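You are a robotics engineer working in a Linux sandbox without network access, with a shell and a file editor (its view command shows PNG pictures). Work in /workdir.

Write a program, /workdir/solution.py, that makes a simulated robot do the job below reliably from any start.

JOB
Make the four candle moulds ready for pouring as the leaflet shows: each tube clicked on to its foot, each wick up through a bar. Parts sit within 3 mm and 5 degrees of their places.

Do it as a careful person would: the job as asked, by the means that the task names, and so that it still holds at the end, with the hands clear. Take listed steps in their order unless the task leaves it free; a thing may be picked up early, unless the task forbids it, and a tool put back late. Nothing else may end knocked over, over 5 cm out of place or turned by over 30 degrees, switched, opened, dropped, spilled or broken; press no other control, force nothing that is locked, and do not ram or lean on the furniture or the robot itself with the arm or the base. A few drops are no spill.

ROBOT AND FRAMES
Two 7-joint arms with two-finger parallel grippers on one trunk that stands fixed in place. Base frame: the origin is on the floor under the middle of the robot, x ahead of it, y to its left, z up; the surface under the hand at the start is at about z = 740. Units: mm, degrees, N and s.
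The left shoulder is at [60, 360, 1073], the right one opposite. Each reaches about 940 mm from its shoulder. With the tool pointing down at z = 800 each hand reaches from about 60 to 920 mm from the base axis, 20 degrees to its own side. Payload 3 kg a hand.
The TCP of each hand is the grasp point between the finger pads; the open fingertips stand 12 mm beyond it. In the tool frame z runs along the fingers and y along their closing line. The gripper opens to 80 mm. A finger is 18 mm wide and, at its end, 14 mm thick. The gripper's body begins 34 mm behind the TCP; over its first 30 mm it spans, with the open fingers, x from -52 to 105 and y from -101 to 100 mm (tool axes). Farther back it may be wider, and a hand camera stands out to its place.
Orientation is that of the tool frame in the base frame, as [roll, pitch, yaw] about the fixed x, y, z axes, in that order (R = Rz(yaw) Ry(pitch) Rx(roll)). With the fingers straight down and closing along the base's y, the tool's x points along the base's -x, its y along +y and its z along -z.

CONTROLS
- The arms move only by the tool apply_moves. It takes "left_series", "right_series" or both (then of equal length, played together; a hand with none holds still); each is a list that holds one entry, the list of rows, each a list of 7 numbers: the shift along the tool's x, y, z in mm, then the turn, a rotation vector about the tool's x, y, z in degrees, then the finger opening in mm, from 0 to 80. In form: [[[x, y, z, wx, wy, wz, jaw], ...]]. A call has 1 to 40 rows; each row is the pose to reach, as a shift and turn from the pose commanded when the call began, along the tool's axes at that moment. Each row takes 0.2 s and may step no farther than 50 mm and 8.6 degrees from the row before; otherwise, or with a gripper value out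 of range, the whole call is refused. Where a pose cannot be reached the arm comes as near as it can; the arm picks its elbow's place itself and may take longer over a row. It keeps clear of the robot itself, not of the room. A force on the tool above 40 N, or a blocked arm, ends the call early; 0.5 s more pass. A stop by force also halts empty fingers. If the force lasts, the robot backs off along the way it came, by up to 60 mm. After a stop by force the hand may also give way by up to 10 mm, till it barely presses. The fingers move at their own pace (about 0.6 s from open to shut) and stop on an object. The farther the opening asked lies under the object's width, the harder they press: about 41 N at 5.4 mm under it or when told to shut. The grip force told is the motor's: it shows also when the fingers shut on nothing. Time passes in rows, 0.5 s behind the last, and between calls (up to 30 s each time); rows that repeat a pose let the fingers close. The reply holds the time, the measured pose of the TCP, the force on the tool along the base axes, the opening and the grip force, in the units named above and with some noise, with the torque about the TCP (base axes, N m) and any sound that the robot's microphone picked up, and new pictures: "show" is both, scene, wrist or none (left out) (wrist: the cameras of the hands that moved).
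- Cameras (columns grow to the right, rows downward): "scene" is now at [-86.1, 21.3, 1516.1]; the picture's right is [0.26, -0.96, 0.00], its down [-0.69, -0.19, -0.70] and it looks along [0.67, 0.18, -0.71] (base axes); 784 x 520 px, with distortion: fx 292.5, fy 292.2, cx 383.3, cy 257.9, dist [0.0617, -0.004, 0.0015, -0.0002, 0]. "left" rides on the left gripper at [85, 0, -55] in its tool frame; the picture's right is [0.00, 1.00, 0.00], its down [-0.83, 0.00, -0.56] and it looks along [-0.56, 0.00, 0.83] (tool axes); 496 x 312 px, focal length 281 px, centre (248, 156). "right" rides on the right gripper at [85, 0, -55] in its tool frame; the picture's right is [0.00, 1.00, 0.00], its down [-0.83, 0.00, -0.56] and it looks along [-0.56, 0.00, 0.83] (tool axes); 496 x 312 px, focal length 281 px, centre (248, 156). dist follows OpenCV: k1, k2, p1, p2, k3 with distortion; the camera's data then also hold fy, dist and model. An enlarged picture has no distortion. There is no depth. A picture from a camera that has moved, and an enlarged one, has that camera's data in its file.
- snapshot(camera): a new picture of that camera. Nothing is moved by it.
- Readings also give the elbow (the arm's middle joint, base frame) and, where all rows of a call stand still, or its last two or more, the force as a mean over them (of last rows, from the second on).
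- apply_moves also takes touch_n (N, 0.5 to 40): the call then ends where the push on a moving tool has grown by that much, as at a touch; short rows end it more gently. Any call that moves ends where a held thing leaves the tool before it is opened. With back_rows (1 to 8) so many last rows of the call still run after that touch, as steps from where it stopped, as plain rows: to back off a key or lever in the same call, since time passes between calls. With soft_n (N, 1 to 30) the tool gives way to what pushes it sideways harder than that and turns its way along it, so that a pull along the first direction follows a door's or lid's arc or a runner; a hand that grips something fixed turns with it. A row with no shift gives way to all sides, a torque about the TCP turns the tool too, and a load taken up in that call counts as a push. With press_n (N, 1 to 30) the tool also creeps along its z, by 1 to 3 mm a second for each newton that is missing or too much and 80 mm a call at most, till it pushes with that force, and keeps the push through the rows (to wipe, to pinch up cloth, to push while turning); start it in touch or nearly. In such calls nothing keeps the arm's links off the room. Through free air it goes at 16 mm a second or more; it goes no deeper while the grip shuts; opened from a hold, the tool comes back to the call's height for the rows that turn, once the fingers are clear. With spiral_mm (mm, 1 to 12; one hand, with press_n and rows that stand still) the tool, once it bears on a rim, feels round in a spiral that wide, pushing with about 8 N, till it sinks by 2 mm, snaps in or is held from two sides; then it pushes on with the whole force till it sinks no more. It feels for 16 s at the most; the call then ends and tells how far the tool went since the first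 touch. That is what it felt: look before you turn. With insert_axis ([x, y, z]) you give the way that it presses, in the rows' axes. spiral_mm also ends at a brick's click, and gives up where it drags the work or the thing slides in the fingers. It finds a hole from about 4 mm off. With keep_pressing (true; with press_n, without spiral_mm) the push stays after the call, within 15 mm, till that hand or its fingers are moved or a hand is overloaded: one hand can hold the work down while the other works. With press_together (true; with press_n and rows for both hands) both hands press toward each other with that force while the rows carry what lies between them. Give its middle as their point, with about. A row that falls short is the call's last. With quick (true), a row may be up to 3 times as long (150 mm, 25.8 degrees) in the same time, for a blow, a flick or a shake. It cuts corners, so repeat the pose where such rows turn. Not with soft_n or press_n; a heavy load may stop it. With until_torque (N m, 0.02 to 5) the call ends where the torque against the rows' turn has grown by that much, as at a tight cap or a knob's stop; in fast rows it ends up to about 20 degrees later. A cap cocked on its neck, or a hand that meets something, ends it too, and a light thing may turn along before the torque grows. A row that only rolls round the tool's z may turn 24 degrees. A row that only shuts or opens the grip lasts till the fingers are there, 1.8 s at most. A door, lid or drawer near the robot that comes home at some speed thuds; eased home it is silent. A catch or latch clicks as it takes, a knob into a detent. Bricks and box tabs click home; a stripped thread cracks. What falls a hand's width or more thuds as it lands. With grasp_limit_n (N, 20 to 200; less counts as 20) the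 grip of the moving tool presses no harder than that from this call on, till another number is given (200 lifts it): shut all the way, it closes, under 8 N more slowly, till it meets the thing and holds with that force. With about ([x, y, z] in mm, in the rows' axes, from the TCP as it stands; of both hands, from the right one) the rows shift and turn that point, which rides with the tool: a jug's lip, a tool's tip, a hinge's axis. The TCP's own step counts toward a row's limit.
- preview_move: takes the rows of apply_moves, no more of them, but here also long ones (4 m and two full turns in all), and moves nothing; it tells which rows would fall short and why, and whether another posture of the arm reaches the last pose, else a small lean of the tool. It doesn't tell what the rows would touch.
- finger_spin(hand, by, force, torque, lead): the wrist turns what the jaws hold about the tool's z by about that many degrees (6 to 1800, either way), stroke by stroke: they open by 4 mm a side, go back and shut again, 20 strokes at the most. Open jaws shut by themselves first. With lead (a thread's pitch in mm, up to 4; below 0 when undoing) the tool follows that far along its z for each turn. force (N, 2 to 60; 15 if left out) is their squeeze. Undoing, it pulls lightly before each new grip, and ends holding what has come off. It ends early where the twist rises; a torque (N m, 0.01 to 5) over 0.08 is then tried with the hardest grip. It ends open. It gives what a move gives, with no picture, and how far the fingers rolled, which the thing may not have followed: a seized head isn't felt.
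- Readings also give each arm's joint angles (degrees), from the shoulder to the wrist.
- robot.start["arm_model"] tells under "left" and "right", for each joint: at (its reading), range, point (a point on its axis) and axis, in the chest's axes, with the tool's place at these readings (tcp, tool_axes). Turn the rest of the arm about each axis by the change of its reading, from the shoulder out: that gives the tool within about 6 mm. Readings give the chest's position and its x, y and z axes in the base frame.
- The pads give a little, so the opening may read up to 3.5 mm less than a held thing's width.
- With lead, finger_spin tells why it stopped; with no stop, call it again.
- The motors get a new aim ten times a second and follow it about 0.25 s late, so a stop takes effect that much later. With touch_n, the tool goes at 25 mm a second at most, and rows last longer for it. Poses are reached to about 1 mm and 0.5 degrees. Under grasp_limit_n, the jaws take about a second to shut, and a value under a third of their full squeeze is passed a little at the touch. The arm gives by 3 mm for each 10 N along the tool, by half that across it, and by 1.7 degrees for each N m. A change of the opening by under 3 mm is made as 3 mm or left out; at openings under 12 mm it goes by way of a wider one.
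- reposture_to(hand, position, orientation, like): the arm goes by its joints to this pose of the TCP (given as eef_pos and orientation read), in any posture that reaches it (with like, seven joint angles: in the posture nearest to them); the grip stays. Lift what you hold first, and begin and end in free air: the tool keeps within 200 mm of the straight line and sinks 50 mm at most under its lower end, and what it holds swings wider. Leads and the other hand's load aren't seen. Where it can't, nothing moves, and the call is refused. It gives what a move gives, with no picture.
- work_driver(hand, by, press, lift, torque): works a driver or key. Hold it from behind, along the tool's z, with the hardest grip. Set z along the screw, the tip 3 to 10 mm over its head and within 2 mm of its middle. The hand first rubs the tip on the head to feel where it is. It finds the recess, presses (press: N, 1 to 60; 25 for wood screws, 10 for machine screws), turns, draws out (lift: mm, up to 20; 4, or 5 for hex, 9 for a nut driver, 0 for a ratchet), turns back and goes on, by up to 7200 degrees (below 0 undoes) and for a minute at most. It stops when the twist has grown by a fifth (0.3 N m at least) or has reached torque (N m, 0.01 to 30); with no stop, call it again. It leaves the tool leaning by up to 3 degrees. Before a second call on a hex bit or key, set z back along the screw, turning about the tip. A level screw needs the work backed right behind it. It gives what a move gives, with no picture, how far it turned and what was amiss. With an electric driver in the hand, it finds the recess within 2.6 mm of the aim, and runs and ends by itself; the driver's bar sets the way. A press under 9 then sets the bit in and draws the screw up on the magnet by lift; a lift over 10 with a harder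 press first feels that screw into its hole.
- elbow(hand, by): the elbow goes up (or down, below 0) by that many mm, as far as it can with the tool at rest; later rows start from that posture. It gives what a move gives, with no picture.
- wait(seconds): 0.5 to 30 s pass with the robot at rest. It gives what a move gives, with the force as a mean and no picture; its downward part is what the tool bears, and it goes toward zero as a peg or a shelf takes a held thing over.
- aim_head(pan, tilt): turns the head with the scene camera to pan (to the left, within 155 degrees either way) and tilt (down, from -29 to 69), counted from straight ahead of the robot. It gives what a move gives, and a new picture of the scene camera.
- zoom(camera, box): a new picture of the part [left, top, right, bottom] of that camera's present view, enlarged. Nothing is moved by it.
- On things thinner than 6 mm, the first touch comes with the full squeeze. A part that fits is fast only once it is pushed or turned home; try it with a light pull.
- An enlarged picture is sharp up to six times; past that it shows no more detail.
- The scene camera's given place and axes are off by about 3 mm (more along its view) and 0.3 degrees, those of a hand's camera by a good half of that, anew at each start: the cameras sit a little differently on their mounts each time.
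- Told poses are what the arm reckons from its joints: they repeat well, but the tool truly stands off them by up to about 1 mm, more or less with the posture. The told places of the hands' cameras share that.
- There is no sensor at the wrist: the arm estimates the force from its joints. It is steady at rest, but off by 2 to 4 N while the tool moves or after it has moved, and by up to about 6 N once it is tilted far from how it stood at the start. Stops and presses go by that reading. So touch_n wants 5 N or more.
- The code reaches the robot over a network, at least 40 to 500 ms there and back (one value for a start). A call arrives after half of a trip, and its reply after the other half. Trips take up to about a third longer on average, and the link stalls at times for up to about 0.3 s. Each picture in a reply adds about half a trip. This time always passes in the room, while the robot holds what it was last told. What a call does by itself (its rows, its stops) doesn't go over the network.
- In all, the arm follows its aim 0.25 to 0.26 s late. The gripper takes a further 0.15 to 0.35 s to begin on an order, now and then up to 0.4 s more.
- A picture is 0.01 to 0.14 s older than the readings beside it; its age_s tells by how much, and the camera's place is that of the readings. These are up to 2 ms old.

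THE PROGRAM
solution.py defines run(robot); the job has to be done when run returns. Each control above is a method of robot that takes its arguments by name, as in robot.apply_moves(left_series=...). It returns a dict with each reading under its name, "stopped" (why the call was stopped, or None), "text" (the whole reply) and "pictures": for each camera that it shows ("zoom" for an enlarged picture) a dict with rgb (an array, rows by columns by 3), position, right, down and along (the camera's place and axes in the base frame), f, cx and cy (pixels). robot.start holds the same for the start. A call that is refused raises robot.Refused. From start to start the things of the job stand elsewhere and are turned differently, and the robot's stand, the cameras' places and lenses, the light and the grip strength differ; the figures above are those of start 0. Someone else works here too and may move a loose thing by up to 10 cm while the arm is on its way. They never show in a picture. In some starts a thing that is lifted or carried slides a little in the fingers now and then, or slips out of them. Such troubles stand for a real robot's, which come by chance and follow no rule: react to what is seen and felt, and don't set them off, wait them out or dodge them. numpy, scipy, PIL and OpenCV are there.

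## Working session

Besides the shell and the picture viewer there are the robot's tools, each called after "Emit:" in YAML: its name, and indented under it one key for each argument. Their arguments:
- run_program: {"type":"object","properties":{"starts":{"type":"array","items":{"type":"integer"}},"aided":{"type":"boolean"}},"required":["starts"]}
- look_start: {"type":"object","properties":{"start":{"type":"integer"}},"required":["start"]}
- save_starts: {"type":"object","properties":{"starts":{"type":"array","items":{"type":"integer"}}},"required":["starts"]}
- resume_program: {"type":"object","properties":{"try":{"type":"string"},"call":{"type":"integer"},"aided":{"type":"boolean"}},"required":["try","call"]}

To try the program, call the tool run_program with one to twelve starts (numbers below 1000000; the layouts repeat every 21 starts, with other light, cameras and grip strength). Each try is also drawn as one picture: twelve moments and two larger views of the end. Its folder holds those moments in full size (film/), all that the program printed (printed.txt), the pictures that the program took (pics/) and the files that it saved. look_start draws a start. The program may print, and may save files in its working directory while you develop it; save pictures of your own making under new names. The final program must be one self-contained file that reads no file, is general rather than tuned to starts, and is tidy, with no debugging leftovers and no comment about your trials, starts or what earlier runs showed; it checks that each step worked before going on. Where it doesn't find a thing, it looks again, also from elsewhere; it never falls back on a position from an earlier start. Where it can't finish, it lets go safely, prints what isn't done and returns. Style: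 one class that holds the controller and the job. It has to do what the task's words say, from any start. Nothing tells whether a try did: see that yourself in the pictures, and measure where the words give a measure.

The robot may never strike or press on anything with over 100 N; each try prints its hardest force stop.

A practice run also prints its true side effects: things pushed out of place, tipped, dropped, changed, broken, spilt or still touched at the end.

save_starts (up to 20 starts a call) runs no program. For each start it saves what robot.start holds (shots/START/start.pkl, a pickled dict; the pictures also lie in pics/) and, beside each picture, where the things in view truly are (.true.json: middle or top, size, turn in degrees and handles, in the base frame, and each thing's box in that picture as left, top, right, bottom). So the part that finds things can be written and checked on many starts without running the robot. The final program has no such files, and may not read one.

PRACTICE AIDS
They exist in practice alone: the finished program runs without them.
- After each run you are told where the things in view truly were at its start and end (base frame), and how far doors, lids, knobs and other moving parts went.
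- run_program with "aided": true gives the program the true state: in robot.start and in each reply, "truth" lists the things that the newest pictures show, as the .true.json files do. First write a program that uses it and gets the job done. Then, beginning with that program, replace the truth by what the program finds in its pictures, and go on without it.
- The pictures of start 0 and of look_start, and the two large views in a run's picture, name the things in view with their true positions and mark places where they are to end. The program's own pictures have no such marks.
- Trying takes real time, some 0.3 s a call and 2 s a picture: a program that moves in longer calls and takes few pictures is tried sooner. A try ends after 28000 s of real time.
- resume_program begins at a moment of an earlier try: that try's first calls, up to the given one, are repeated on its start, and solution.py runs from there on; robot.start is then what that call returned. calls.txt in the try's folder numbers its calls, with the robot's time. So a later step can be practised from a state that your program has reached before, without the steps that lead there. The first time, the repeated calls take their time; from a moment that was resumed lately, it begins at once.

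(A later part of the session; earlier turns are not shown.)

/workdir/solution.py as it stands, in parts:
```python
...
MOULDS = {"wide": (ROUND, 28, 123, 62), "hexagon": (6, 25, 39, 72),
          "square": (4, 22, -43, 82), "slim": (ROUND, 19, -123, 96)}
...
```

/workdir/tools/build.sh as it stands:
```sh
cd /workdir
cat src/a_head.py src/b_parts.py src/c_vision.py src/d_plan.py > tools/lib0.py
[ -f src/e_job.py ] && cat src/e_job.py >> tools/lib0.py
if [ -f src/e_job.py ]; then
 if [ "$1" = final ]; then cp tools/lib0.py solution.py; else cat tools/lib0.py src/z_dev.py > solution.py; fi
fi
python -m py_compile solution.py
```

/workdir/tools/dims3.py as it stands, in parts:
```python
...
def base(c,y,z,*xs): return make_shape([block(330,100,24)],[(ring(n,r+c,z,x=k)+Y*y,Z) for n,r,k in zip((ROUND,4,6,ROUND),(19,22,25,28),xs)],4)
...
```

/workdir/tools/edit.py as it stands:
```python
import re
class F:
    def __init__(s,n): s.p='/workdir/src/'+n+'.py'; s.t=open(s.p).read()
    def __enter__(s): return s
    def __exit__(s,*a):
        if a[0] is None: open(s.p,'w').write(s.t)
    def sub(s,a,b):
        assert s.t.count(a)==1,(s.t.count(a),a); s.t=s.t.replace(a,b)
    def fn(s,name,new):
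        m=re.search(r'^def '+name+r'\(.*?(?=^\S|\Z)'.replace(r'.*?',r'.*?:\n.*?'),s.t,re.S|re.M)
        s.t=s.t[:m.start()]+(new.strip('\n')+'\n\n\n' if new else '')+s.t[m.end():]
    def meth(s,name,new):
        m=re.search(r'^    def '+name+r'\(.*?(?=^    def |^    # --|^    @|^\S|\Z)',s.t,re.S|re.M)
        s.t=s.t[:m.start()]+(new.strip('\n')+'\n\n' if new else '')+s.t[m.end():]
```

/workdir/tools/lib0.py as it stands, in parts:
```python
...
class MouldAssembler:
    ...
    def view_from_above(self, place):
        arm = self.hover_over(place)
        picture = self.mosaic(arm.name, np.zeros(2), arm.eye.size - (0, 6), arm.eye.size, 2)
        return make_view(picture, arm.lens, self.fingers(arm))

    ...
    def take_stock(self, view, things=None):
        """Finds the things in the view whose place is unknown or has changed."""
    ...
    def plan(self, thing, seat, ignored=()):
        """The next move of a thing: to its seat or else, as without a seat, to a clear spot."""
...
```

```bash
cd /workdir && cat src/e_job.py
```

```text
# ---------------------------------------------------------------------------- the job

PARKED = {"left": shift(250, 780, 1050) @ turn(Z * 60) @ DOWN,
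          "right": shift(380, -600, 1050) @ turn(Z * -40) @ DOWN}
SEEN = 0.42      # the least support for a thing to count as seen
SURE = 0.5       # the same for large things, and for parts that lie in an unusual way
DEPTH = 440      # how far in front of the base parts are looked for
SPREAD = 670     # how far to the sides of the base parts are looked for
EASY = 4.5       # a move that costs less isn't worth splitting in two
TOUCH = 7        # the force at which a part counts as set down
PUSHES = 26, 34  # forces tried in turn to click a tube home
MAX_TRIES = 8    # for each seat


class MouldAssembler:
    """Controls the robot and does the job. A step that goes wrong raises RuntimeError."""

    def __init__(self, robot):
        self.robot, self.state = robot, dict(robot.start)
        self.arms = [make_arm(robot.start, name) for name in ("left", "right")]
        self.table, self.head_offset = 740.0, np.zeros(3)
        self.seats = make_seats()
        shapes = [BASE, LEAFLET, BOARD, BOARD, RACK] + sorted(
            (seat.shape for seat in self.seats), key=lambda shape: shape.kind != "tube")
        self.things = [Record(shape=shape, pose=None, seat=None, tries=0) for shape in shapes]
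        self.base, self.leaflet, self.parts = *self.things[:2], self.things[5:]
        self.mistaken = []  # shapes and places that a closer look did not bear out
        self.shunned = []   # tool poses at which a step went wrong
        self.move = None    # the move that was begun last
        self.clicked = False  # whether a click was heard since the last grip

    # ------------------------------------------------------------------------ moving

    def tool(self, arm):
        pose = shift(self.state[f"{arm.name}_eef_pos"])
        pose[:3, :3] = Rotation.from_euler("xyz", self.state[f"{arm.name}_orientation"],
                                           degrees=True).as_matrix()
        return pose

    def gap(self, arm):
        return self.state[f"{arm.name}_finger_gap"]

    def take_in(self, arm, reply):
        """Notes the readings of a move, and whether the held thing is still there."""
        self.state.update(reply)
        heard = " ".join(line for line in reply["text"].splitlines() if "heard" in line)
        self.clicked |= "snap" in heard or "click" in heard
        if arm.load and ("left the tool" in str(reply["stopped"])
                         or self.gap(arm) < min(arm.grip.least, 8)):
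            self.forget(arm.load)
            arm.load = None
            raise RuntimeError("it slipped out of the fingers")

    def play(self, arm, poses, origin=None, **options):
        """Runs the tool through the poses; returns why it was stopped, if it was.

        origin: the pose last commanded, where something has kept the tool from getting there.
        """
        for first in range(0, len(poses), 40):
            steps = inv(self.tool(arm) if origin is None else origin) @ poses[first:first + 40]
            rows = np.column_stack([steps[:, :3, 3], rotation_vector(steps),
                                    np.full(len(steps), arm.opening)])
            series = {f"{arm.name}_series": [rows.tolist()]}
            self.take_in(arm, self.robot.apply_moves(**series, **options))
            if self.state["stopped"]:
                return self.state["stopped"]
        return None

    def line(self, arm, *stations, step=25.0, **options):
        poses = poses_along([self.tool(arm), *stations], step)
        return self.play(arm, poses + [stations[-1]], **options)

    def go(self, arm, *stations, step=25.0):
        """A move along straight lines that has to arrive."""
        stopped = self.line(arm, *stations, step=step)
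        if not stopped and apart(self.tool(arm), stations[-1])[0] > 2:  # it began while pressing
            self.line(arm, stations[-1], step=step)
        self.check_arrival(arm, stations[-1])

    def travel(self, arm, goal):
        """Goes to the goal clear of everything known, with the other arm out of the way."""
        if goal is not PARKED[arm.name]:
            self.park([other for other in self.arms if other is not arm])
        start, room = self.tool(arm), self.room(arm.load)
        joints = np.array(self.state[f"{arm.name}_joint angles"])
        if apart(start, goal)[0] < 120 and abs(postures(arm, goal[None])[1] - joints).max() < 35:
            gaps = gaps_along(arm, [start] + poses_along([start, goal], 15), room)
            if gaps.min() > max(2, 0.7 * min(gaps[0], gaps[-1])) and not arm.load:
                return self.go(arm, goal)
        load = carry(arm.held, arm.load.shape.corners) if arm.load else [12 * Z]
        for up, across, down in routes(arm, start, goal, load, room):
            if apart(start, up[-1])[0] > 1:
                self.go(arm, *up[1:], step=35)
            self.reposture(arm, across)
            return self.go(arm, *down[1:], step=35)
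        raise RuntimeError(f"the {arm.name} arm has no clear way")

    def reposture(self, arm, joints):
        """Swings the arm through rows of joint angles, in as few legs as it accepts."""
        goal = linkage(arm, joints)[2][-1]
        angles = Rotation.from_matrix(goal[:3, :3]).as_euler("xyz", degrees=True)
        try:
            self.take_in(arm, self.robot.reposture_to(
                hand=arm.name, position=goal[:3, 3].tolist(), orientation=angles.tolist(),
                like=joints[-1].tolist()))
        except self.robot.Refused:
            if len(joints) < 4:
                raise
            for half in np.array_split(joints, 2):
                self.reposture(arm, half)
        self.check_arrival(arm, goal)

    def check_arrival(self, arm, goal):
        if self.state["stopped"] or max(apart(self.tool(arm), goal)) > 4:
            why = self.state["stopped"] or "out of reach"
            raise RuntimeError(f"the {arm.name} arm did not arrive ({why})")

    def park(self, arms):
        for arm in arms:
            if max(apart(self.tool(arm), PARKED[arm.name])) > 10:
                self.travel(arm, PARKED[arm.name])

    def set_fingers(self, arm, opening):
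        arm.opening = float(opening)
        self.play(arm, [self.tool(arm)] * 2)

    def known(self, *but):
        return [thing for thing in self.things
                if thing.pose is not None and not any(thing is other for other in but)]

    def loose(self, shape=None):
        """The known parts that aren't in a seat: all of them, or those of one shape."""
        return [part for part in self.parts if part.pose is not None and not part.seat
                and (shape is None or part.shape is shape)]

    def bare_wicks(self):
        """The seated wicks that have no tube round them yet."""
        return [part for part in self.known()
                if part.shape.kind == "wick" and part.seat and not self.is_fast(part)]

    def room(self, *but):
        """What an arm has to keep clear of."""
        things = self.known(*but)
        clouds = [carry(thing.pose, thing.shape.cloud) for thing in things]
        wall = 1090.0
        if self.leaflet.pose is not None:
            wall = carry(self.leaflet.pose, LEAFLET.corners)[:, 0].max() + 60
        top = max([cloud[:, 2].max() for cloud, thing in zip(clouds, things)
                   if thing is not self.leaflet] + [self.table + 122])
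        return Record(points=np.vstack(clouds + [np.zeros((0, 3))]), table=self.table, top=top,
                      wall=np.r_[-X, -wall], shunned=self.shunned)

    # ------------------------------------------------------------------------ seeing

    def enlarged(self, camera, box):
        return self.robot.zoom(camera=camera, box=[int(v) for v in box])["pictures"]["zoom"]

    def calibrate(self, arm):
        """Finds how the hand's camera sits on its mount, from the look of the open fingers."""
        arm.eye = make_view(self.robot.start["pictures"][arm.name])
        arm.eye.camera = inv(self.tool(arm)) @ arm.eye.camera
        if self.gap(arm) < 79:
            self.set_fingers(arm, 80)
        views = [make_view(self.enlarged(arm.name, (left, 220, left + 146, 312)))
                 for left in (30, 320)]
        for view in views:
            view.camera, view.faint = arm.eye.camera, 0.04
        starts = [start for k, view in product(range(-8, 9), views) for _, start in
                  slide(FINGER_EDGES, [shift(-0.8 * k, 0, 0.6 * k)], view, 6, 0.3)]
        score, pose = best_first(fit(FINGER_EDGES, start, views, (2, 2, 2, 0.05, 0.05, 0.05),
                                     np.eye(4), (0.8, 0.4, 0.2, 0.1)) for start in starts)[0]
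        if score > 0.65:
            arm.lens = inv(arm.eye.camera) @ inv(pose) @ arm.eye.camera

    def fingers(self, arm):
        return [(FINGER, self.tool(arm) @ shift(0, side * (self.gap(arm) / 2 + 7.5), -10))
                for side in (1, -1)]

    def close_up(self, arm, points, margin):
        """An enlarged picture of the hand's camera that takes in the points."""
        local = carry(inv(self.tool(arm)), points)
        border = margin * pixels_per_mm(arm.eye, local.mean(0))
        pixels, size = project(arm.eye, local), arm.eye.size
        low, high = np.clip([pixels.min(0) - border, pixels.max(0) + border], 0, size)
        span = size * max(*(high - low) / size, 1 / 5)
        corner = np.clip((low + high - span) / 2, 0, size - span)
        picture = self.enlarged(arm.name, [*corner, *corner + span])
        return make_view(picture, arm.lens, self.fingers(arm))

    def focus(self, view, thing):
        """Lets all other things hide this one in the view."""
        view.covers = view.fingers + [(other.shape, other.pose) for other in self.known(thing)
                                      if other.shape.kind != "board"]
        return view

    def mosaic(self, camera, low, high, size, columns):
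        """Enlargements of a part of a camera's picture, joined."""
        span = size * (high[0] - low[0] + 10 * (columns - 1)) / columns / size[0]
        low = np.minimum(low, size - span)
        rows = int(np.ceil((high[1] - low[1] - 10) / (span[1] - 10)))
        lefts, tops = (np.linspace(low[i], max(high[i] - span[i], low[i]), count)
                       for i, count in enumerate((columns, rows)))
        return stitch([self.enlarged(camera, (*corner, *corner + span))
                       for corner in product(lefts, tops)])

    def head_view(self, pan=8):
        self.park(self.arms)
        whole = make_view(self.robot.aim_head(pan=pan, tilt=45)["pictures"]["scene"])
        area = list(product((310, 1050), (-560, 900), (self.table, self.table + 290)))
        pixels = project(whole, carry(turn(Z * (pan - 8)), area))
        low, high = np.clip([pixels.min(0), pixels.max(0)], 0, whole.size)
        view = make_view(self.mosaic("scene", low, high, whole.size, 3))
        view.camera[:3, 3] += self.head_offset
        return view

    def hover_over(self, place):
        """Holds the nearer hand's camera high over a place, looking down; returns its arm."""
        arm = min(self.arms, key=lambda a: length(place[:2] - a.points[0, :2]))
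        away = place[:2] - arm.points[0, :2]
        eye = shift(*arm.points[0, :2] + unit(away) * np.clip(length(away), 380, 830),
                    self.table + 320)
        tools = eye @ np.array(spins(ROUND)) @ FLIP @ inv(arm.eye.camera)
        costs = postures(arm, tools)[0] - gaps_along(arm, tools, self.room())
        self.travel(arm, tools[costs.argmin()])
        return arm

    def beside_base(self, along=0):
        """Holds a hand's camera where it sees the row of seats from the side; returns its arm."""
        tools = (self.base.pose @ shift(along * X) @ np.array(spins(2)) @ turn(Z * 90)
                 @ shift(-70, 0, 230) @ DOWN)
        costs = np.array([postures(arm, tools)[0] for arm in self.arms])
        side, index = np.unravel_index(costs.argmin(), costs.shape)
        arm, arm.opening = self.arms[side], 80.0
        self.travel(arm, tools[index])
        return arm

    def view_from_above(self, place):
        arm = self.hover_over(place)
        picture = self.mosaic(arm.name, np.zeros(2), arm.eye.size - (0, 6), arm.eye.size, 2)
        return make_view(picture, arm.lens, self.fingers(arm))

    def floor(self, place):
        """The height of what a thing at this place would lie on."""
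        heights = [self.table]
        for thing in self.known(self.leaflet):
            extent = thing.shape.corners.max(0)
            if thing.shape.radius > 100 and all(abs(carry(inv(thing.pose), place))[:2] < extent[:2]):
                heights.append(self.table + thing.shape.floor)
        return max(heights)

    def is_fast(self, thing):
        """Whether a thing can't have left its place since it was last seen."""
        if not thing.seat:
            return thing.shape.kind in ("board", "leaflet")
        return thing.shape.kind == "tube" or any(
            seat is thing.seat for part in self.things if part.seat for seat in part.seat.below)

    def verify(self, thing, view):
        """Corrects a thing's pose by a view in which it should show, or else forgets it."""
        shape, pose = thing.shape, thing.pose
        if (pose is None or self.is_fast(thing)
                or seen_edges(shape, pose, self.focus(view, thing))[3] < 0.55):
            return
        if thing.seat or not view.fingers:
            there = track(shape, pose, view, 8, (5, 5, 2, 2, 2, 2))[0] > 0.3
        elif thing is self.base:
            there = self.follow_base(view, 110, (10, 10, 0.5, 0.01, 0.01, 3))
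        else:
            score, thing.pose = identify(shape, pose, view, self.floors(thing))
            there = score > SEEN
        if not there:
            self.forget(thing)

    def follow_base(self, view, reach=4, doubt=(1, 1, 0.3, 0.01, 0.01, 0.1)):
        """Corrects the base's pose by what a hand's camera shows of it and of the parts in it."""
        parts = [(part.shape, part.seated) for part in self.known()
                 if part.seat and part.shape.kind in ("foot", "tube")]
        group = Record(kind="group", sides=4, members=[(BASE, np.eye(4))] + parts)
        view.covers = view.fingers + [(thing.shape, thing.pose) for thing in self.known()
                                      if thing.shape.radius < 100
                                      and (thing.shape.kind == "bar" or not thing.seat)]
        upright = shift(Z * (self.table + 12 - self.base.pose[2, 3])) @ self.base.pose
        score, pose = track(group, upright, view, reach, doubt)
        if score > SEEN:
            self.note(self.base, level(BASE, pose))
        return score > SEEN

    def take_stock(self, view, things=None):
        """Finds the things in the view whose place is unknown or has changed."""
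        for thing in [self.base] + self.things[:0:-1]:
            self.verify(thing, view)
< truncated lines 293-532 >
            move, expected = self.plan(thing, seat), thing.pose
            if move:
                arm, move.arm.opening = move.arm, move.grip.wide
                self.move, move.thing = move, thing
                self.travel(arm, move.pick @ shift(0, 0, -45 if first else -95))
            elif not first:
                arm = self.hover_over(expected[:3, 3])
            elif seat:
                first = self.bring(self.obstacle(thing, seat), None)
                continue
            else:
                raise RuntimeError("no grip reaches a part that is in the way")
            view = self.close_up(arm, carry(expected, shape.corners), 8 if first else 22)
            self.focus(view, thing)
            if first:
                pose = settle(shape, expected, [first, view], self.floors(thing))[1]
                score, pose = fit(shape, pose, [view], (1, 1, 0.02, 0.02, 0.02, 1),
                                  slacks=(0.6, 0.3))
                if score > SEEN:
                    move.goal = move.place @ inv(move.pick) @ expected
                    thing.pose, move.pick = pose, pose @ inv(expected) @ move.pick
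                    if max(apart(pose, expected)) < 3:
                        return move
                    continue
            score, thing.pose = identify(shape, expected, view, self.floors(thing))
            first = view if score > SEEN and not first else None
            if score <= SEEN:
                self.forget(thing)
                self.mistaken.append((shape, expected))
                self.take_stock(self.view_from_above(expected[:3, 3]))
                if thing.pose is None:
                    break
        self.forget(thing)
        raise RuntimeError("it is not where it was seen")

    def take_hold(self, arm, thing, hold, tool):
        """Moves the open fingers round a thing, shuts them and lifts it a little."""
        above = self.tool(arm)
        near = tool @ shift(0, 0, -6)
        self.play(arm, poses_along([above, near], 4) + poses_along([near, tool], 1.5) + [tool],
                  touch_n=12)
        if apart(self.tool(arm), tool)[0] > 3.5:
            self.line(arm, above)
            raise RuntimeError("something is in the way of the fingers")
        self.set_fingers(arm, 0)
        if not hold.least < self.gap(arm) < hold.most:
            self.set_fingers(arm, max(hold.wide, min(self.gap(arm) + 6, 80)))
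            self.line(arm, above)
            raise RuntimeError("the fingers did not close on it")
        arm.load, arm.grip, arm.held = thing, hold, inv(self.tool(arm)) @ thing.pose
        arm.held[1, 3], self.clicked = 0, False
        self.go(arm, shift(6 * Z) @ self.tool(arm), step=3)

    def drag(self, thing, move):
        """Sets a fingertip on the thing and draws it along the table."""
        arm, way = move.arm, (move.place - move.pick)[:3, 3] * (1, 1, 0)
        self.go(arm, shift(6 * Z) @ move.pick, step=8)
        self.line(arm, shift(-14 * Z) @ move.pick, step=1.5, touch_n=TOUCH)
        start = self.tool(arm)
        if apart(start, move.pick)[0] > 12:
            raise RuntimeError("the fingertip does not meet it")
        self.line(arm, shift(way) @ start, step=3, press_n=TOUCH,
                  insert_axis=(-start[2, :3]).tolist())
        thing.pose = shift((self.tool(arm) - start)[:3, 3] * (1, 1, 0)) @ thing.pose
        self.go(arm, shift(40 * Z) @ self.tool(arm), step=10)

    def release(self, arm):
        """Opens the fingers a little and lifts them off the thing."""
        thing, arm.load = arm.load, None
        thing.pose = self.tool(arm) @ arm.held
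        self.set_fingers(arm, arm.grip.ajar)
        self.go(arm, shift(60 * Z) @ self.tool(arm), step=12)

    def sight(self, arm, points):
        """Measures how the part sits in the fingers, in a picture that also shows the points."""
        thing, tool = arm.load, self.tool(arm)
        corners = carry(tool @ arm.held, thing.shape.corners)
        sunk = corners - Z * SLIDES[thing.shape.kind]
        view = self.close_up(arm, np.vstack([corners, sunk, points]), 12)
        score, held = in_hand(thing.shape, arm.held, tool, self.focus(view, thing))
        if score < SEEN:
            raise RuntimeError("it does not sit in the fingers as it should")
        arm.held, thing.pose = held, tool @ held
        return view

    def lower(self, arm, goal, force):
        """Lowers the held thing till it bears with that force; returns how far from the goal."""
        tool = goal @ inv(arm.held)
        deepest = shift(-Z * (3 + 0.7 * force)) @ tool  # the arm gives by that much
        if self.line(arm, tool, deepest, step=1.5, touch_n=force):
            return (self.tool(arm) @ arm.held - goal)[2, 3]
        self.play(arm, [self.tool(arm)] * 2, origin=deepest)
        return np.inf

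    def line_up(self, arm, seat, local):
        """Brings the held part, by sight, exactly over the pose `local` of the base's frame."""
        def tool_at(height):
            return shift(height * Z) @ self.base.pose @ local @ inv(arm.held)

        self.travel(arm, tool_at(seat.entry + 20))
        outline, seen = carry(self.base.pose @ local, seat.shape.corners), False
        outline = outline[outline[:, 2] < outline[:, 2].min() + 12]
        for look in range(4):
            before = tool_at(0)
            seen |= self.follow_base(self.sight(arm, outline))
            if look and not seen:
                raise RuntimeError("its seat is not where it was")
            if gaps_along(arm, [tool_at(3)], self.room(arm.load))[0] <= 0:
                raise RuntimeError("it has slid too far in the fingers")
            for _ in range(4):
                if max(apart(self.tool(arm), tool_at(seat.lead + 7))) > 0.3:
                    self.go(arm, tool_at(seat.lead + 7), step=15)
            if look and max(apart(before, tool_at(0))) < 2:
                return

    def put_in(self, arm, seat, goal):
        """Puts the held part into its seat and makes sure that it sits there."""
        thing, local = arm.load, inv(self.base.pose) @ goal
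        for _ in range(3):
            self.line_up(arm, seat, local)
            above = self.tool(arm)
            if self.lower(arm, self.base.pose @ local, TOUCH) < seat.play:
                for force in PUSHES if thing.shape.kind == "tube" else ():
                    if not self.clicked:
                        self.lower(arm, self.tool(arm) @ arm.held, force)
                if self.clicked or thing.shape.kind != "tube":
                    break
            self.go(arm, above, step=4)
        else:
            raise RuntimeError("it does not go home")
        for again in (True, True, False):
            tool = self.tool(arm)
            self.release(arm)
            distance, twist = self.inspect(arm, thing, local)
            if not (again and thing.shape.kind == "bar" and (distance > 1.2 or twist > 2.5)):
                break
            self.take_hold(arm, thing, arm.grip, tool)
            self.go(arm, shift(5 * Z) @ self.base.pose @ local @ inv(arm.held))
            self.lower(arm, self.base.pose @ local, TOUCH)
        self.accept(thing, seat, local, distance, twist)

    def accept(self, thing, seat, local, distance, twist):
        """Notes a part as seated, if it is near enough to its place."""
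        if distance > 2.8 or twist > 4.5:
            raise RuntimeError("it sits askew")
        thing.seat = seat
        self.note(thing, self.base.pose @ local)

    def inspect(self, arm, thing, local):
        """Looks at a part just let go; returns by how many mm and degrees it is off its place."""
        shape = thing.shape
        if shape.kind == "tube":
            return 0, 0  # it can't have clicked anywhere else
        view = self.close_up(arm, carry(thing.pose, shape.corners), 14)
        self.follow_base(view)
        goal = self.base.pose @ local
        score, thing.pose = track(shape, goal, self.focus(view, thing), 5, (3, 3, 0.1, 1, 1, 4))
        if score < SEEN:
            raise RuntimeError("it is not to be seen in its place")
        if shape.kind == "bar":
            wick = min((part for part in self.known() if part.shape.kind == "wick"),
                       key=lambda part: apart(part.pose, goal))
            if track(wick.shape, wick.pose, self.focus(view, wick), 3, (2,) * 3 + (0.1,) * 3)[0] < 0.2:
                raise RuntimeError("the wick does not show above it")
        return apart(thing.pose, goal)

    def set_down(self, arm, goal):
        """Puts the held thing on the table."""
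        self.travel(arm, shift(25 * Z) @ goal @ inv(arm.held))
        try:
            self.sight(arm, carry(goal, arm.load.shape.corners))
            self.go(arm, shift(8 * Z) @ goal @ inv(arm.held))
        except RuntimeError:
            if not arm.load:
                raise
        self.lower(arm, goal, TOUCH)
        self.release(arm)

    def put_away(self, arm):
        """Sets the held thing down on a clear spot, in whichever way the grip allows."""
        thing = arm.load
        shape, room = thing.shape, self.room(thing)
        hold = Record(**{**vars(arm.grip), "tool": inv(arm.held)})
        for poses in self.stops(thing, shape.rests, shape.odd_rests):
            costs, tools = min((best_holds(arm, shape, [hold], shift(3 * Z) @ pose, room, False)
                                for pose in poses), key=lambda option: option[0][0])
            if np.isfinite(costs[0]):
                return self.set_down(arm, tools[0] @ arm.held)
        raise RuntimeError("there is no place to set it down")

    # ------------------------------------------------------------------------ the job

    def part_in(self, seat):
        return next((thing for thing in self.things if thing.seat is seat), None)

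    def open_seats(self):
        """The empty seats under which the mould is complete, in the leaflet's order."""
        return [seat for seat in self.seats
                if not self.part_in(seat) and all(map(self.part_in, seat.below))]

    def bring(self, thing, seat):
        """Takes a thing to its seat, by way of the table where need be; without one, aside."""
        thing.seat = None
        for _ in range(6):
            move = self.approach(thing, seat)
            self.go(move.arm, move.pick @ shift(0, 0, -32))
            if move.drag:
                self.drag(thing, move)
                continue
            self.take_hold(move.arm, thing, move.grip, move.pick)
            if move.seat:
                return self.put_in(move.arm, seat, move.goal)
            self.set_down(move.arm, move.goal)
            if not seat:
                return None
        raise RuntimeError("no grip takes it to its place")

    def blocks(self, thing, seat):
        """Whether a loose thing lies in or over a seat."""
        points = carry(inv(self.base.pose @ seat.pose) @ thing.pose, thing.shape.cloud)
        corners = seat.shape.corners
        return any((length(points[:, :2]) < length(corners[:, :2]).max() + 3)
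                   & (points[:, 2] > corners[:, 2].min() - 2))

    def fill(self, seat):
        if seat is self.seats[len(MOULDS)] and seat.tries < 3:
            for thing in self.shut_in():
                self.bring(thing, None)
        self.search(lambda: self.base.pose is not None and self.loose(seat.shape))
        if self.base.pose is None:
            raise RuntimeError("the base is nowhere to be seen")
        thing = min(self.loose(seat.shape), default=None, key=lambda part: (
            not self.blocks(part, seat), part.tries, apart(part.pose, self.base.pose @ seat.pose)))
        for other in self.loose():
            if other is not thing and self.blocks(other, seat):
                return self.bring(other, None)
        if not thing:
            raise RuntimeError("it is nowhere to be seen")
        thing.tries += 1
        return self.bring(thing, seat)

    def recover(self, seat):
        """Empties the hands and looks at where the work on a seat broke off, and at the base."""
        places = [self.tool(arm)[:3, 3] for arm in self.arms
                  if apart(self.tool(arm), PARKED[arm.name])[0] > 50]
        move, self.move = self.move, None
        if move and move.thing.pose is not None:
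            self.shunned.append(move.place if move.arm.load else move.pick)
        for arm in self.arms:
            if arm.load:
                self.put_away(arm)
        if self.base.pose is not None and any(
                all(abs(carry(inv(self.base.pose), place))[:2] < (230, 120)) for place in places):
            fallen = self.look_into(seat)
            self.check_wicks()
            if fallen and self.all_found():
                return
        for place in places:
            self.take_stock(self.view_from_above(place))
        if self.base.pose is not None:
            self.take_stock(self.view_from_above(self.base.pose[:3, 3]))
        self.search(self.all_found)
        for other in self.open_seats():
            self.look_into(other)

    def look_over(self):
        """Looks at the finished moulds from the side; a bar that is off its place is loose again."""
        arm = self.beside_base()
        for bar in [part for part in self.known() if part.shape.kind == "bar"]:
            seat, bar.seat = bar.seat, None
            self.accept(bar, seat, bar.seated, *self.inspect(arm, bar, bar.seated))

    def finish(self):
        """Lets go of everything, clears the hands and tells what isn't done."""
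        for arm in self.arms:
            if arm.load and not self.attempt("letting go", self.put_away, arm) and arm.load:
                below = shift(Z * (self.table - self.tool(arm)[2, 3])) @ self.tool(arm) @ arm.held
                if self.attempt("letting go", self.lower, arm, below, TOUCH):
                    self.attempt("letting go", self.release, arm)
            self.attempt("clearing the hands", self.park, [arm])
        missing = [seat.name for seat in self.seats if not self.part_in(seat)]
        print("Not done: " + ", ".join(missing) if missing else "All four moulds are ready.")

    def attempt(self, name, step, *arguments):
        """Runs a step and tells whether it worked."""
        try:
            step(*arguments)
        except (RuntimeError, self.robot.Refused) as trouble:
            print(f"{name}: {trouble}")
            return False
        return True

    def run(self):
        if any(self.attempt("first look", self.first_survey) for _ in range(3)):
            while seats := [seat for seat in self.open_seats() if seat.tries < MAX_TRIES]:
                seats[0].tries += 1
                if not self.attempt(seats[0].name, self.fill, seats[0]):
                    self.attempt("recovering", self.recover, seats[0])
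                if any(arm.load for arm in self.arms):
                    break
                if not self.open_seats():
                    self.attempt("last look", self.look_over)
        self.finish()


def run(robot):
    MouldAssembler(robot).run()
```

```bash
cd /workdir && sed -n 288,540p src/e_job.py
```

```text
    def take_stock(self, view, things=None):
        """Finds the things in the view whose place is unknown or has changed."""
        for thing in [self.base] + self.things[:0:-1]:
            self.verify(thing, view)
        view.covers, things = list(view.fingers), things or self.things
        for thing in self.known():
            account_for(thing.shape, thing.pose, view)
        shapes = {id(thing.shape): thing.shape for thing in things}.values()
        for usual, shape in product((True, False), shapes):
            missing = [thing for thing in things if thing.shape is shape and thing.pose is None]
            rests = shape.rests if usual else shape.odd_rests
            if not (missing and rests) or (shape is RACK and not view.fingers):
                continue
            floor = (lambda place: self.table) if shape.radius > 100 else self.floor
            least = SEEN if usual and shape.radius < 100 else SURE
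            for score, pose in sweep(shape, rests, view, floor, 6 + 4 * len(missing)):
                if missing and score > least and self.is_free(shape, pose):
                    self.note(missing.pop(0), pose)
                    account_for(shape, pose, view)

    def look_into(self, seat):
        """Seeks a missing part on its own seat, where it may have fallen; tells if it is there."""
        shape = seat.shape
        missing = [part for part in self.parts if part.shape is shape and part.pose is None]
        if not missing or self.base.pose is None:
            return False
        place = self.base.pose @ seat.pose
        view = self.close_up(self.beside_base(seat.pose[0, 3]), carry(place, shape.corners), 30)
        floors = bottom(shape, place) + np.array([0, min(seat.lead, 8)])
        score, pose = identify(shape, place, self.focus(view, missing[0]), floors)
        if score > SEEN:
            missing[0].pose = pose
            if shape.kind == "tube" and self.clicked:
                self.accept(missing[0], seat, seat.pose, apart(pose, place)[0], 0)
        return score > SEEN

    def check_wicks(self):
        """Forgets the bare wicks that, seen from the side, no longer stand in their feet."""
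        for wick in self.bare_wicks():
            arm = self.beside_base(wick.seated[0, 3])
            self.verify(wick, self.close_up(arm, carry(wick.pose, wick.shape.corners), 10))

    def is_free(self, shape, pose):
        """Whether a thing could be at this pose, for all that is known."""
        if self.base.pose is not None:
            ahead, aside, _ = (pose - self.base.pose)[:3, 3]
            if ahead < -DEPTH or abs(aside) > SPREAD:
                return False
        if shape is RACK and self.floor(pose[:3, 3]) != self.table + BOARD.floor:
            return False
        if sum(other is shape and apart(pose, at)[0] < 25 for other, at in self.mistaken) > 1:
            return False
        others = [thing for thing in self.known()
                  if thing.shape is shape or "board" not in (shape.kind, thing.shape.kind)]
        if shape.kind == "wick" and pose[2, 2] < 0.5:  # toppled, with its tab still in the foot
            others = [thing for thing in others if thing.shape.kind != "foot"]
        return not any(overlap(shape, pose, thing.shape, thing.pose) for thing in others)

    def note(self, thing, pose):
        """Sets a thing's pose; what sits in the base goes along with it."""
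        thing.pose = pose
        if thing.seat:
            thing.seated = inv(self.base.pose) @ pose
        for part in self.things if thing is self.base else ():
            if part.seat:
                part.pose = pose @ part.seated

    def forget(self, thing):
        thing.pose = thing.seat = None
        for part in self.things if thing is self.base else ():
            if part.seat:
                part.pose = None

    def first_survey(self):
        """Finds the base, measures it and the table from close by, then finds the rest."""
        for arm in self.arms:
            self.calibrate(arm)
        for pan in (8, 40, -25):
            view = self.head_view(pan)
            self.take_stock(view, [self.base, self.leaflet])
            if self.base.pose is not None:
                break
        else:
            raise RuntimeError("the base is not in sight")
        from_afar = self.base.pose[:3, 3]
        above = self.view_from_above(from_afar)
        score, pose = track(BASE, self.base.pose, above, 110, (10, 10, 10, 0.05, 0.05, 3))
        if score > SEEN and length(pose[:3, 3] - from_afar) < 25:
            self.base.pose, self.table = level(BASE, pose), pose[2, 3] - 12
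            self.head_offset = pose[:3, 3] - from_afar
        view.camera[:3, 3] += self.head_offset
        view.taken[:], self.leaflet.pose = 0, None
        self.take_stock(view)
        self.take_stock(above)
        if self.base.pose is None:
            raise RuntimeError("the base is not where it was seen")
        for end in carry(self.base.pose, [350 * X, -350 * X]):
            self.take_stock(self.view_from_above(end))
        self.search(self.all_found)

    def all_found(self):
        return all(thing.pose is not None for thing in self.parts)

    def search(self, found):
        """Looks with the head, then from above with the hands, until `found` is true."""
        if not found():
            self.take_stock(self.head_view())
        for ahead, aside in product((820, 520), (-400, 0, 400)):
            if found():
                return
            middle = 0 if self.base.pose is None else self.base.pose[1, 3]
            self.take_stock(self.view_from_above(np.array([ahead, middle + aside])))
        self.mistaken = []

    # ------------------------------------------------------------------------ choosing moves

    def stops(self, thing, *stances):
        """Yields lists of poses to set a thing down in, at a few clear spots on the bare table.

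        stances: lists of ways to rest, the preferred first; the last resort is as it is now.
        """
        points = self.room(thing).points[::3, :2]
        spots = [np.array(spot) for spot in product(range(400, 660, 40), range(-400, 440, 40))]
        rated = best_first((min(length(points - spot).min(), 120) - length(spot - (520, 0)) / 8, spot)
                           for spot in spots if length(spot - thing.pose[:2, 3]) > 60)
        taken = []
        for _, spot in rated:
            if all(length(spot - other) > 100 for other in taken):
                taken.append(spot)
        as_it_is = [(shift(-thing.pose[:3, 3]) @ thing.pose, 360)]
        for rests, spot in product([*stances, as_it_is], taken[:3]):
            yield [shift(*spot, self.table - bottom(thing.shape, pose)) @ turn(Z * yaw) @ pose
                   for pose, period in rests for yaw in np.arange(0, period, max(45, period / 4))]

    def plan(self, thing, seat, ignored=()):
        """The next move of a thing: to its seat or else, as without a seat, to a clear spot."""
        shape, room = thing.shape, self.room(thing, *ignored)
        thing.pose = shift(Z * max(self.table - bottom(shape, thing.pose), 0)) @ thing.pose

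        def holds(pose, picking=True):
            return [best_holds(arm, shape, shape.grips, pose, room, picking) for arm in self.arms]

        def best(first, second):
            return cheapest(self.arms, shape.grips, first, second)

        here, move = holds(thing.pose), Record(cost=np.inf)
        there = holds(self.base.pose @ seat.pose, False) if seat else here
        if seat and np.isinf(best(there, there).cost):
            return None
        if np.isinf(best(here, here).cost):
            return self.plan_drag(thing, room)
        if seat:
            move = best(here, there)
            move.seat = seat
        for poses in self.stops(thing, shape.rests, shape.odd_rests[:1]):
            if move.cost < EASY:
                break
            for between in map(holds, poses):
                relay = best(here, between)
                relay.cost += min(best(between, there).cost, 30) + 2.5 if seat else 0
                move = min(move, relay, key=lambda option: option.cost)
            if np.isfinite(move.cost):
                break
        return move if np.isfinite(move.cost) else None

    def plan_drag(self, thing, room):
        """A move that draws a low thing, under one fingertip, to where a grip reaches it."""
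        heights = carry(thing.pose, thing.shape.cloud)[:, 2]
        top = shift(*thing.pose[:2, 3], heights.max())
        if np.ptp(heights) > 58 or thing.shape.kind == "wick":
            return None
        for path in self.drag_paths(thing, room):
            swept = Record(**{**vars(room), "points": np.vstack(room.points - path[::3, None])})
            touches = [best_holds(arm, TOUCHES, TOUCHES.grips, top, swept) for arm in self.arms]
            move = cheapest(self.arms, TOUCHES.grips, touches, touches)
            move.place, move.drag = shift(path[-1]) @ move.pick, True
            if np.isfinite(move.cost) and gaps_along(move.arm, [move.place], room)[0] > 2:
                return move
        return None

    def drag_paths(self, thing, room):
        """Yields clear straight paths, as rows of shifts, to where a thing could be picked up."""
        cloud = carry(thing.pose, thing.shape.cloud)
        floor = max(map(self.floor, cloud[::len(cloud) // 40 + 1]))
        others = KDTree(room.points[room.points[:, 2] > floor + 2])
        on_table = self.floor(thing.pose[:3, 3]) == self.table  # a board might slide along
        for reaches in ((30, 60), (120,), (180,), (240,)) if on_table else ((30,),):
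            paths = []
            for reach, heading in product(reaches, self.base.pose @ np.array(spins(12))):
                path = np.outer(range(0, reach + 1, 10), heading[:3, 0])
                gaps = [others.query(cloud + way)[0].min() for way in path]
                if min(gaps) > min(gaps[0] / 2, 4):
                    cost = self.picking_cost(thing.shape, shift(path[-1]) @ thing.pose, room)
                    paths.append((-cost, path))
            yield from (path for merit, path in best_first(paths) if np.isfinite(merit))

    def picking_cost(self, shape, pose, room):
        extras = [hold.cost for hold in shape.grips]
        return min(min(best_holds(arm, shape, shape.grips, pose, room)[0] + extras)
                   for arm in self.arms)

    def obstacle(self, thing, seat):
        """The loose part, or else the bare wick, that is most in the way of moving this one."""
        loose = [other for other in self.loose() if other is not thing]
        wicks = [wick for wick in self.bare_wicks() if all(wick.seat is not s for s in seat.below)]
        for others in (loose, loose + wicks):
            if others and (move := self.plan(thing, seat, others)):
                break
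        else:
            raise RuntimeError("no grip reaches it")
        tools = [shift(way) @ tool for tool in (move.pick, move.place)
                 for way in ways_out(tool, tool is move.pick)]
        hand = Record(**{**vars(move.arm), "opening": move.grip.wide})
        return min(others, key=lambda other: gaps_along(
            hand, tools, self.room(*self.known(other))).sum())

    def shut_in(self):
        """The loose tubes and bars that no hand would reach once the moulds stand beside them."""
        found = []
        for thing in self.loose():
            earlier = self.seats[:[seat.shape is thing.shape for seat in self.seats].index(True)]
            if thing.shape.kind in ("tube", "bar") and apart(thing.pose, self.base.pose)[0] < 300:
                now, later = self.room(*self.loose()), self.room(*self.loose())
                later.points = np.vstack([now.points] + [
                    carry(self.base.pose @ seat.pose, seat.shape.cloud) for seat in earlier])
                before, after = (self.picking_cost(thing.shape, thing.pose, room)
                                 for room in (now, later))
                if after > before + 3:
                    found.append(thing)
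        return found

    # ------------------------------------------------------------------------ handling

    def floors(self, thing):
        """The heights that the lowest point of a thing may have."""
        standing = thing.shape.kind == "wick" and thing.pose[2, 2] > 0.9
        heights = [self.table, self.table + (11 if standing else 8)]  # wicks stand in a rack
        return np.array(heights + [height for height in [bottom(thing.shape, thing.pose)]
                                   if height > heights[1] + 4])

    def approach(self, thing, seat):
        """Looks at a thing from ever closer until two pictures agree; returns the move for it."""
        shape, first = thing.shape, None
        for _ in range(12):
            move, expected = self.plan(thing, seat), thing.pose
            if move:
                arm, move.arm.opening = move.arm, move.grip.wide
                self.move, move.thing = move, thing
                self.travel(arm, move.pick @ shift(0, 0, -45 if first else -95))
            elif not first:
                arm = self.hover_over(expected[:3, 3])
            elif seat:
```

```bash
cd /workdir && mv src/exp.py src/exp_upside.txt && cat > /tmp/e.py <<'EOF'
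import sys; sys.path.insert(0,'tools')
from edit import F
with F('e_job') as f:
    f.sub('''        for _ in range(12):
            move, expected = self.plan(thing, seat), thing.pose
''','''        for _ in range(12):
            if thing.pose is None:
                break
            self.find_base()
            move, expected = self.plan(thing, seat), thing.pose
''')
    f.sub('''                self.take_stock(self.view_from_above(expected[:3, 3]))
                if thing.pose is None:
                    break
''','''                self.take_stock(self.view_from_above(expected[:3, 3]))
''')
EOF
sed -n 1,140p src/a_head.py
```

```text
"""Assembles the candle mould set: feet into the base, wicks into the feet, tubes, then bars.

Things are found by matching the edges of their shapes with the pictures. Each grip is
chosen for reach and clearance both where the part lies and where it has to go.
Poses are 4 x 4 matrices; lengths are in mm, angles in degrees, forces in N.
"""
from itertools import product
from types import SimpleNamespace as Record

import cv2
import numpy as np
from numpy.linalg import inv
from scipy.spatial import KDTree
from scipy.spatial.transform import Rotation

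X, Y, Z = np.eye(3)
ROUND = 40  # number of sides that stand for a circle


# ---------------------------------------------------------------------------- poses

def shift(*offset):
    pose = np.eye(4)
    pose[:3, 3] = np.ravel(offset)
    return pose


def turn(vector):
    pose = np.eye(4)
    pose[:3, :3] = cv2.Rodrigues(np.radians(np.asarray(vector, float)))[0]
    return pose


def turned(pose, vector):
    """The pose turned about its own origin; the rotation vector is in the outer axes."""
    return shift(pose[:3, 3]) @ turn(vector) @ shift(-pose[:3, 3]) @ pose


def rotation_vector(pose):
    return Rotation.from_matrix(pose[..., :3, :3]).as_rotvec(degrees=True)


def carry(pose, points):
    return np.asarray(points) @ pose[:3, :3].T + pose[:3, 3]


def length(vectors):
    return np.linalg.norm(vectors, axis=-1)


def unit(vectors):
    return vectors / np.maximum(length(vectors), 1e-9)[..., None]


def angle(a, b):
    return np.degrees(np.arccos(np.clip(np.sum(unit(a) * unit(b), -1), -1, 1)))


def swing(a, b):
    """The shortest rotation vector that takes direction a to direction b."""
    return unit(np.cross(a, b)) * angle(a, b)[..., None]


def apart(a, b):
    """The distance and the angle between two poses."""
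    return length(a[:3, 3] - b[:3, 3]), length(rotation_vector(a @ inv(b)))


# ---------------------------------------------------------------------------- shapes

def ring(sides, radius, z, stretch=0.0, x=0.0):
    """Corners of a regular outline whose flats lie `radius` from its middle."""
    angles = np.pi / 2 + (np.arange(sides) + 0.5) * 2 * np.pi / sides
    reach = radius if sides == ROUND else radius / np.cos(np.pi / sides)
    along = reach * np.cos(angles)
    return np.column_stack([x + along + stretch * np.sign(along), reach * np.sin(angles),
                            np.full(sides, z)])


def edge_samples(a, b, face_a, face_b, spacing, smooth=False):
    """Rows of point, direction, the normals of the two faces, and 1 for a mere outline."""
    count = max(1, round(length(b - a) / spacing))
    return [[*(a + (b - a) * (i + 0.5) / count), *unit(b - a), *face_a, *face_b, smooth]
            for i in range(count)]


def make_shape(kind, sides, bodies, marks=(), spacing=2.5):
    """A shape of convex bodies (stacks of rings), with marks (ring, normal) on their ends."""
    edges, hulls, cloud = [], [], []
    for rings in map(np.array, bodies):
        levels = len(rings)
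        ahead = np.roll(rings, -1, 1)
        walls = unit(np.cross(ahead[:-1] - rings[:-1], rings[1:] - rings[:-1]))
        faces = np.concatenate([[[-Z] * sides], walls, [[Z] * sides]])
        for j, i in product(range(levels), range(sides)):
            if i % max(1, int(0.6 * spacing / length(ahead[j, i] - rings[j, i]))) == 0:
                edges += edge_samples(rings[j, i], ahead[j, i], faces[j, i], faces[j + 1, i],
                                      spacing)
            if j + 1 < levels:
                edges += edge_samples(rings[j, i], rings[j + 1, i], walls[j, i - 1],
                                      walls[j, i], spacing, sides == ROUND)
        planes = np.dstack([walls, np.sum(walls * rings[:-1], -1)]).reshape(-1, 4)
        hulls.append(np.vstack([planes, [*-Z, -rings[0, 0, 2]], [*Z, rings[-1, 0, 2]]]))
        cloud.append(surface_points(rings, hulls[-1]))
    for corners, normal in marks:
        for a, b in zip(corners, np.roll(corners, -1, 0)):
            edges += edge_samples(a, b, normal, normal, spacing)
    corners = np.vstack([np.reshape(rings, (-1, 3)) for rings in bodies])
    cloud = np.vstack([corners, np.array(edges)[:, :3], *cloud])
    cloud = cloud[np.unique(np.round(cloud / (4 + spacing / 2)), axis=0, return_index=True)[1]]
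    return Record(kind=kind, sides=sides, edges=np.array(edges), hulls=hulls, cloud=cloud,
                  corners=corners, radius=length(corners).max(), odd_rests=[])


def surface_points(rings, hull):
    """Points of a grid through a convex body that lie just under its surface."""
    low, high = rings.min((0, 1)), rings.max((0, 1))
    grid = np.meshgrid(*(np.linspace(a, b, int((b - a) / 6) + 2) for a, b in zip(low, high)))
    points = np.stack(grid, -1).reshape(-1, 3)
    depth = (hull[:, 3] - points @ hull[:, :3].T).min(1)
    return points[(depth > -0.01) & (depth < 3)]


def bottom(shape, pose):
    return carry(pose, shape.corners)[:, 2].min()


def prism(sides, radius, low, high, stretch=0.0):
    return [ring(sides, radius, low, stretch), ring(sides, radius, high, stretch)]


def block(long, wide, high):
    return prism(4, wide / 2, -high / 2, high / 2, (long - wide) / 2)
```

```bash
cd /workdir && cat src/z_dev.py; cat tools/sm
```

```text
# ==== DEV ====
import sys, time, pickle, os, traceback
np.set_printoptions(precision=1, suppress=True, linewidth=200)
_D=Record(n=0,truth=[],job=None,calls=0)
def _p(pose):
    return '%s tilt%.1f yaw%.1f'%(pose[:3,3].round(1),angle(pose[:3,2],Z),np.degrees(np.arctan2(pose[1,0],pose[0,0])))
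def _d(a,b): return 'd%s r%s'%((a[:3,3]-b[:3,3]).round(1),rotation_vector(a@inv(b)).round(1))
def _truth(shape,pose):
    c=[t for t in _D.truth if t['name'].split()[-1]==shape.kind.replace('group','base')]
    if not c: return ''
    t=min(c,key=lambda t:length(t['centre']-pose[:3,3]))
    return ' TRUE err%s yaw%.0f tilt%.0f'%((pose[:3,3]-t['centre']).round(1),t['yaw'],t['tilt'])
def _e(t):
    c=[length(x['centre']-t.pose[:3,3]) for x in _D.truth if x['name'].split()[-1]==t.shape.kind]
    return '(E%.0f)'%min(c) if c and min(c)>3.5 and t is not _D.job.parts[0] else ''
_mv=make_view
def make_view(picture,*a,**k):
    v=_mv(picture,*a,**k); v.rgb=picture['rgb']; v.call=_D.calls; return v
def _draw(tag,view,items):
    _D.n+=1; sc=2 if view.size[0]<600 else 1
    im=cv2.resize(view.rgb,None,fx=sc,fy=sc,interpolation=cv2.INTER_CUBIC)
    for k,(sh,pose) in enumerate(items):
        for p in seen_edges(sh,pose,view,None if len(items)<3 else [])[1]: cv2.circle(im,tuple(np.round(((p+.5)*sc-.5)*16).astype(int).tolist()),8+8*sc,[(255,0,0),(0,0,255),(255,0,255)][k%3],-1,cv2.LINE_AA,4)
    cv2.imwrite('o/%03d.jpg'%_D.n,im[...,::-1]); return '#%03d'%_D.n
def _sid(sh):
    return -1 if sh is FINGER else -2 if sh is RACK else [i-(i>4) for i,t in enumerate(_D.job.things) if t.shape is sh][0]
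def _pack(a):
    if isinstance(a,Record) and hasattr(a,'tones'): return dict(view=1,rgb=cv2.imencode('.png',a.rgb)[1],camera=a.camera,f=a.f,centre=a.centre,covers=[(_sid(s),p) for s,p in a.covers])
    if isinstance(a,Record) and hasattr(a,'members'): return dict(shape=0,members=[(_sid(s),p) for s,p in a.members])
    if isinstance(a,Record) and hasattr(a,'edges'): return dict(shape=_sid(a))
    if isinstance(a,list): return [_pack(x) for x in a]
    return a
def _wrap(name):
    f=globals()[name]
    def g(shape,pose,*a,**k):
        r=f(shape,pose,*a,**k)
        if 'self' in sys._getframe(1).f_locals and shape.kind!='fingers' and sys._getframe(1).f_code.co_name!='verify':
            v=[x for x in a if isinstance(x,(Record,list))][0]; v=v[-1] if isinstance(v,list) else v
            P=a[0]@r[1] if name=='in_hand' else r[1]
            print('   ',name,shape.kind,'%.2f'%r[0],_p(P),_d(r[1],pose),_truth(shape,P),_draw(name,v,[(shape,P)]))
            pickle.dump((name,_pack([shape,pose,*a]),k,r,_D.truth),open('o/%03d.pkl'%_D.n,'wb'))
        return r
    globals()[name]=g
for _n in ('track','settle','identify','in_hand','fit'): _wrap(_n)
_sw=sweep; _S={}
def sweep(*a):
    r=_sw(*a)
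    for sc,p in r: _S[p.tobytes()]=sc
    return r
class _Robot:
    def __init__(s,r): s.r=r; s.start=r.start; s.Refused=r.Refused
    def __getattr__(s,n):
        def call(**k):
            try: r=getattr(s.r,n)(**k); _D.calls+=1
            except s.Refused as e: print('    REFUSED',n,e); raise
            if r.get('truth') and r.get('pictures'): _D.truth=r['truth']
            return r
        return call
class Dev(MouldAssembler):
    def play(s,arm,poses,origin=None,**o):
        r=super().play(arm,poses,origin,**o)
        if not poses: return r
        snd=[l for l in s.state['text'].split('\n') if 'sound' in l or 'heard' in l or 'click' in l]
        if r or o or snd or max(apart(s.tool(arm),poses[-1]))>2 or (len(poses)==2 and poses[0] is poses[1]):
            print('    c%d'%_D.calls,arm.name[0],len(poses),o or '','at',s.tool(arm)[:3,3],_d(s.tool(arm),poses[-1]),'F',s.state[arm.name+'_force'],'gap',s.gap(arm),'part z%.1f'%(s.tool(arm)@arm.held)[2,3] if arm.load else '',r or '',snd or '')
        if not r and max(apart(s.tool(arm),poses[-1]))>4 and not o: print('      TEXT',[l for l in s.state['text'].split('\n') if not l.startswith(('left_','right_','chest','head','t:'))])
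        return r
    def inspect(s,*a):
        r=super().inspect(*a); print('    inspect %.1f mm %.1f deg'%r); return r
    def lower(s,*a):
        r=super().lower(*a); print('    height %.1f'%r); return r
    def first_survey(s):
        super().first_survey(); pickle.dump([t.pose for t in s.things],open('things.pkl','wb'))
    def attempt(s,name,*a):
        r=super().attempt('!!! c%d '%_D.calls+name,*a)
        if not r: print('    at c%d'%_D.calls,s.state.get('stopped'),[l for l in s.state.get('text','').split('\n') if 'heard' in l])
        return r
    def plan(s,thing,seat,*a):
        t=time.process_time(); m=super().plan(thing,seat,*a)
        if not m: print('  plan NONE',_p(thing.pose)); pickle.dump(([t.pose for t in s.things],[t.seat and t.seat.name for t in s.things]),open('none%d.pkl'%_D.calls,'wb')); return m
        T=np.array([m.pick,m.place]); c=np.column_stack([T[:,:3,3],angle(T[:,:3,2],-Z)*np.sign(T[:,2,0]),postures(m.arm,T)[1][:,[2,6]]])
        print('  plan',m.arm.name,'cost%.1f'%m.cost,'direct' if m.seat else 'RELAY','w%.0f'%m.grip.width,'pick',c[0].round().astype(int),'place',c[1].round().astype(int),'%.1fs'%(time.process_time()-t))
        return m
    def fill(s,seat):
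        print('==',seat.name,'t%.0f call %d cpu%.0f'%(s.state['t'],_D.calls,time.process_time())); return super().fill(seat)
    def take_stock(s,view,*a,**k):
        old=[t.pose for t in s.things]; r=super().take_stock(view,*a,**k)
        print('  stock c%d'%_D.calls,_draw('stock',view,[(t.shape,t.pose) for t in s.known()]),'; '.join(t.shape.kind+(' LOST' if t.pose is None else str(t.pose[:3,3].round().astype(int))+'t%.0f'%angle(t.pose[:3,2],Z)+('s%.0f'%(100*_S[t.pose.tobytes()]) if t.pose.tobytes() in _S else '')+_e(t)) for t,o in zip(s.things,old) if t.pose is not o and (o is None or t.pose is None or apart(o,t.pose)[0]>7 or _e(t))))
        return r
def run(robot):
    os.makedirs('o',exist_ok=True); out=sys.stdout; sys.stdout=open('log.txt','w',buffering=1)
    try:
        _D.job=j=Dev(_Robot(robot))
        if os.path.exists('/workdir/src/exp.py'): exec(open('/workdir/src/exp.py').read(),globals()); experiment(j)
        else: j.run()
        print('END t%.0f calls %d cpu %.0f'%(j.state['t'],_D.calls,time.process_time()))
    except Exception: traceback.print_exc(file=sys.stdout)
    sys.stdout=out
#!/bin/bash
for s in $@; do echo "#### $s"; /workdir/tools/lg $s | grep -E '!!!|END|Not done|Trace|Error|press_n|above 40|inspect [1-9]|REFUSED' | cut -c1-${W:-190} | uniq -c | sed 's/^ *1 //'; done
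```

```bash
cd /workdir && cat > /tmp/e.py <<'EOF'
import sys; sys.path.insert(0,'tools')
from edit import F
with F('e_job') as f:
    f.sub('''        for _ in range(12):
            move, expected = self.plan(thing, seat), thing.pose
''','''        for _ in range(12):
            if thing.pose is None or self.base.pose is None:
                break
            move, expected = self.plan(thing, seat), thing.pose
''')
    f.sub('''                self.take_stock(self.view_from_above(expected[:3, 3]))
                if thing.pose is None:
                    break
''','''                self.take_stock(self.view_from_above(expected[:3, 3]))
''')
    f.sub('''        if seat is self.seats[len(MOULDS)] and seat.tries < 3:
''','''        if seat is self.seats[len(MOULDS)] and seat.tries < 3 and self.base.pose is not None:
''')
    f.sub('''        except (RuntimeError, self.robot.Refused) as trouble:''','''        except (RuntimeError, ValueError, self.robot.Refused) as trouble:''')
EOF
python /tmp/e.py && bash tools/build.sh final && awk 'length>100{print FILENAME": "FNR": "length}' src/[a-e]_*.py; wc solution.py; python -m pyflakes solution.py 2>&1 | head
```

```text
src/c_vision.py: 100: 101
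src/e_job.py: 248: 101
src/e_job.py: 412: 102
src/e_job.py: 695: 103
src/e_job.py: 799: 101
 1779 11218 90426 solution.py
python3.13: No module named pyflakes
```

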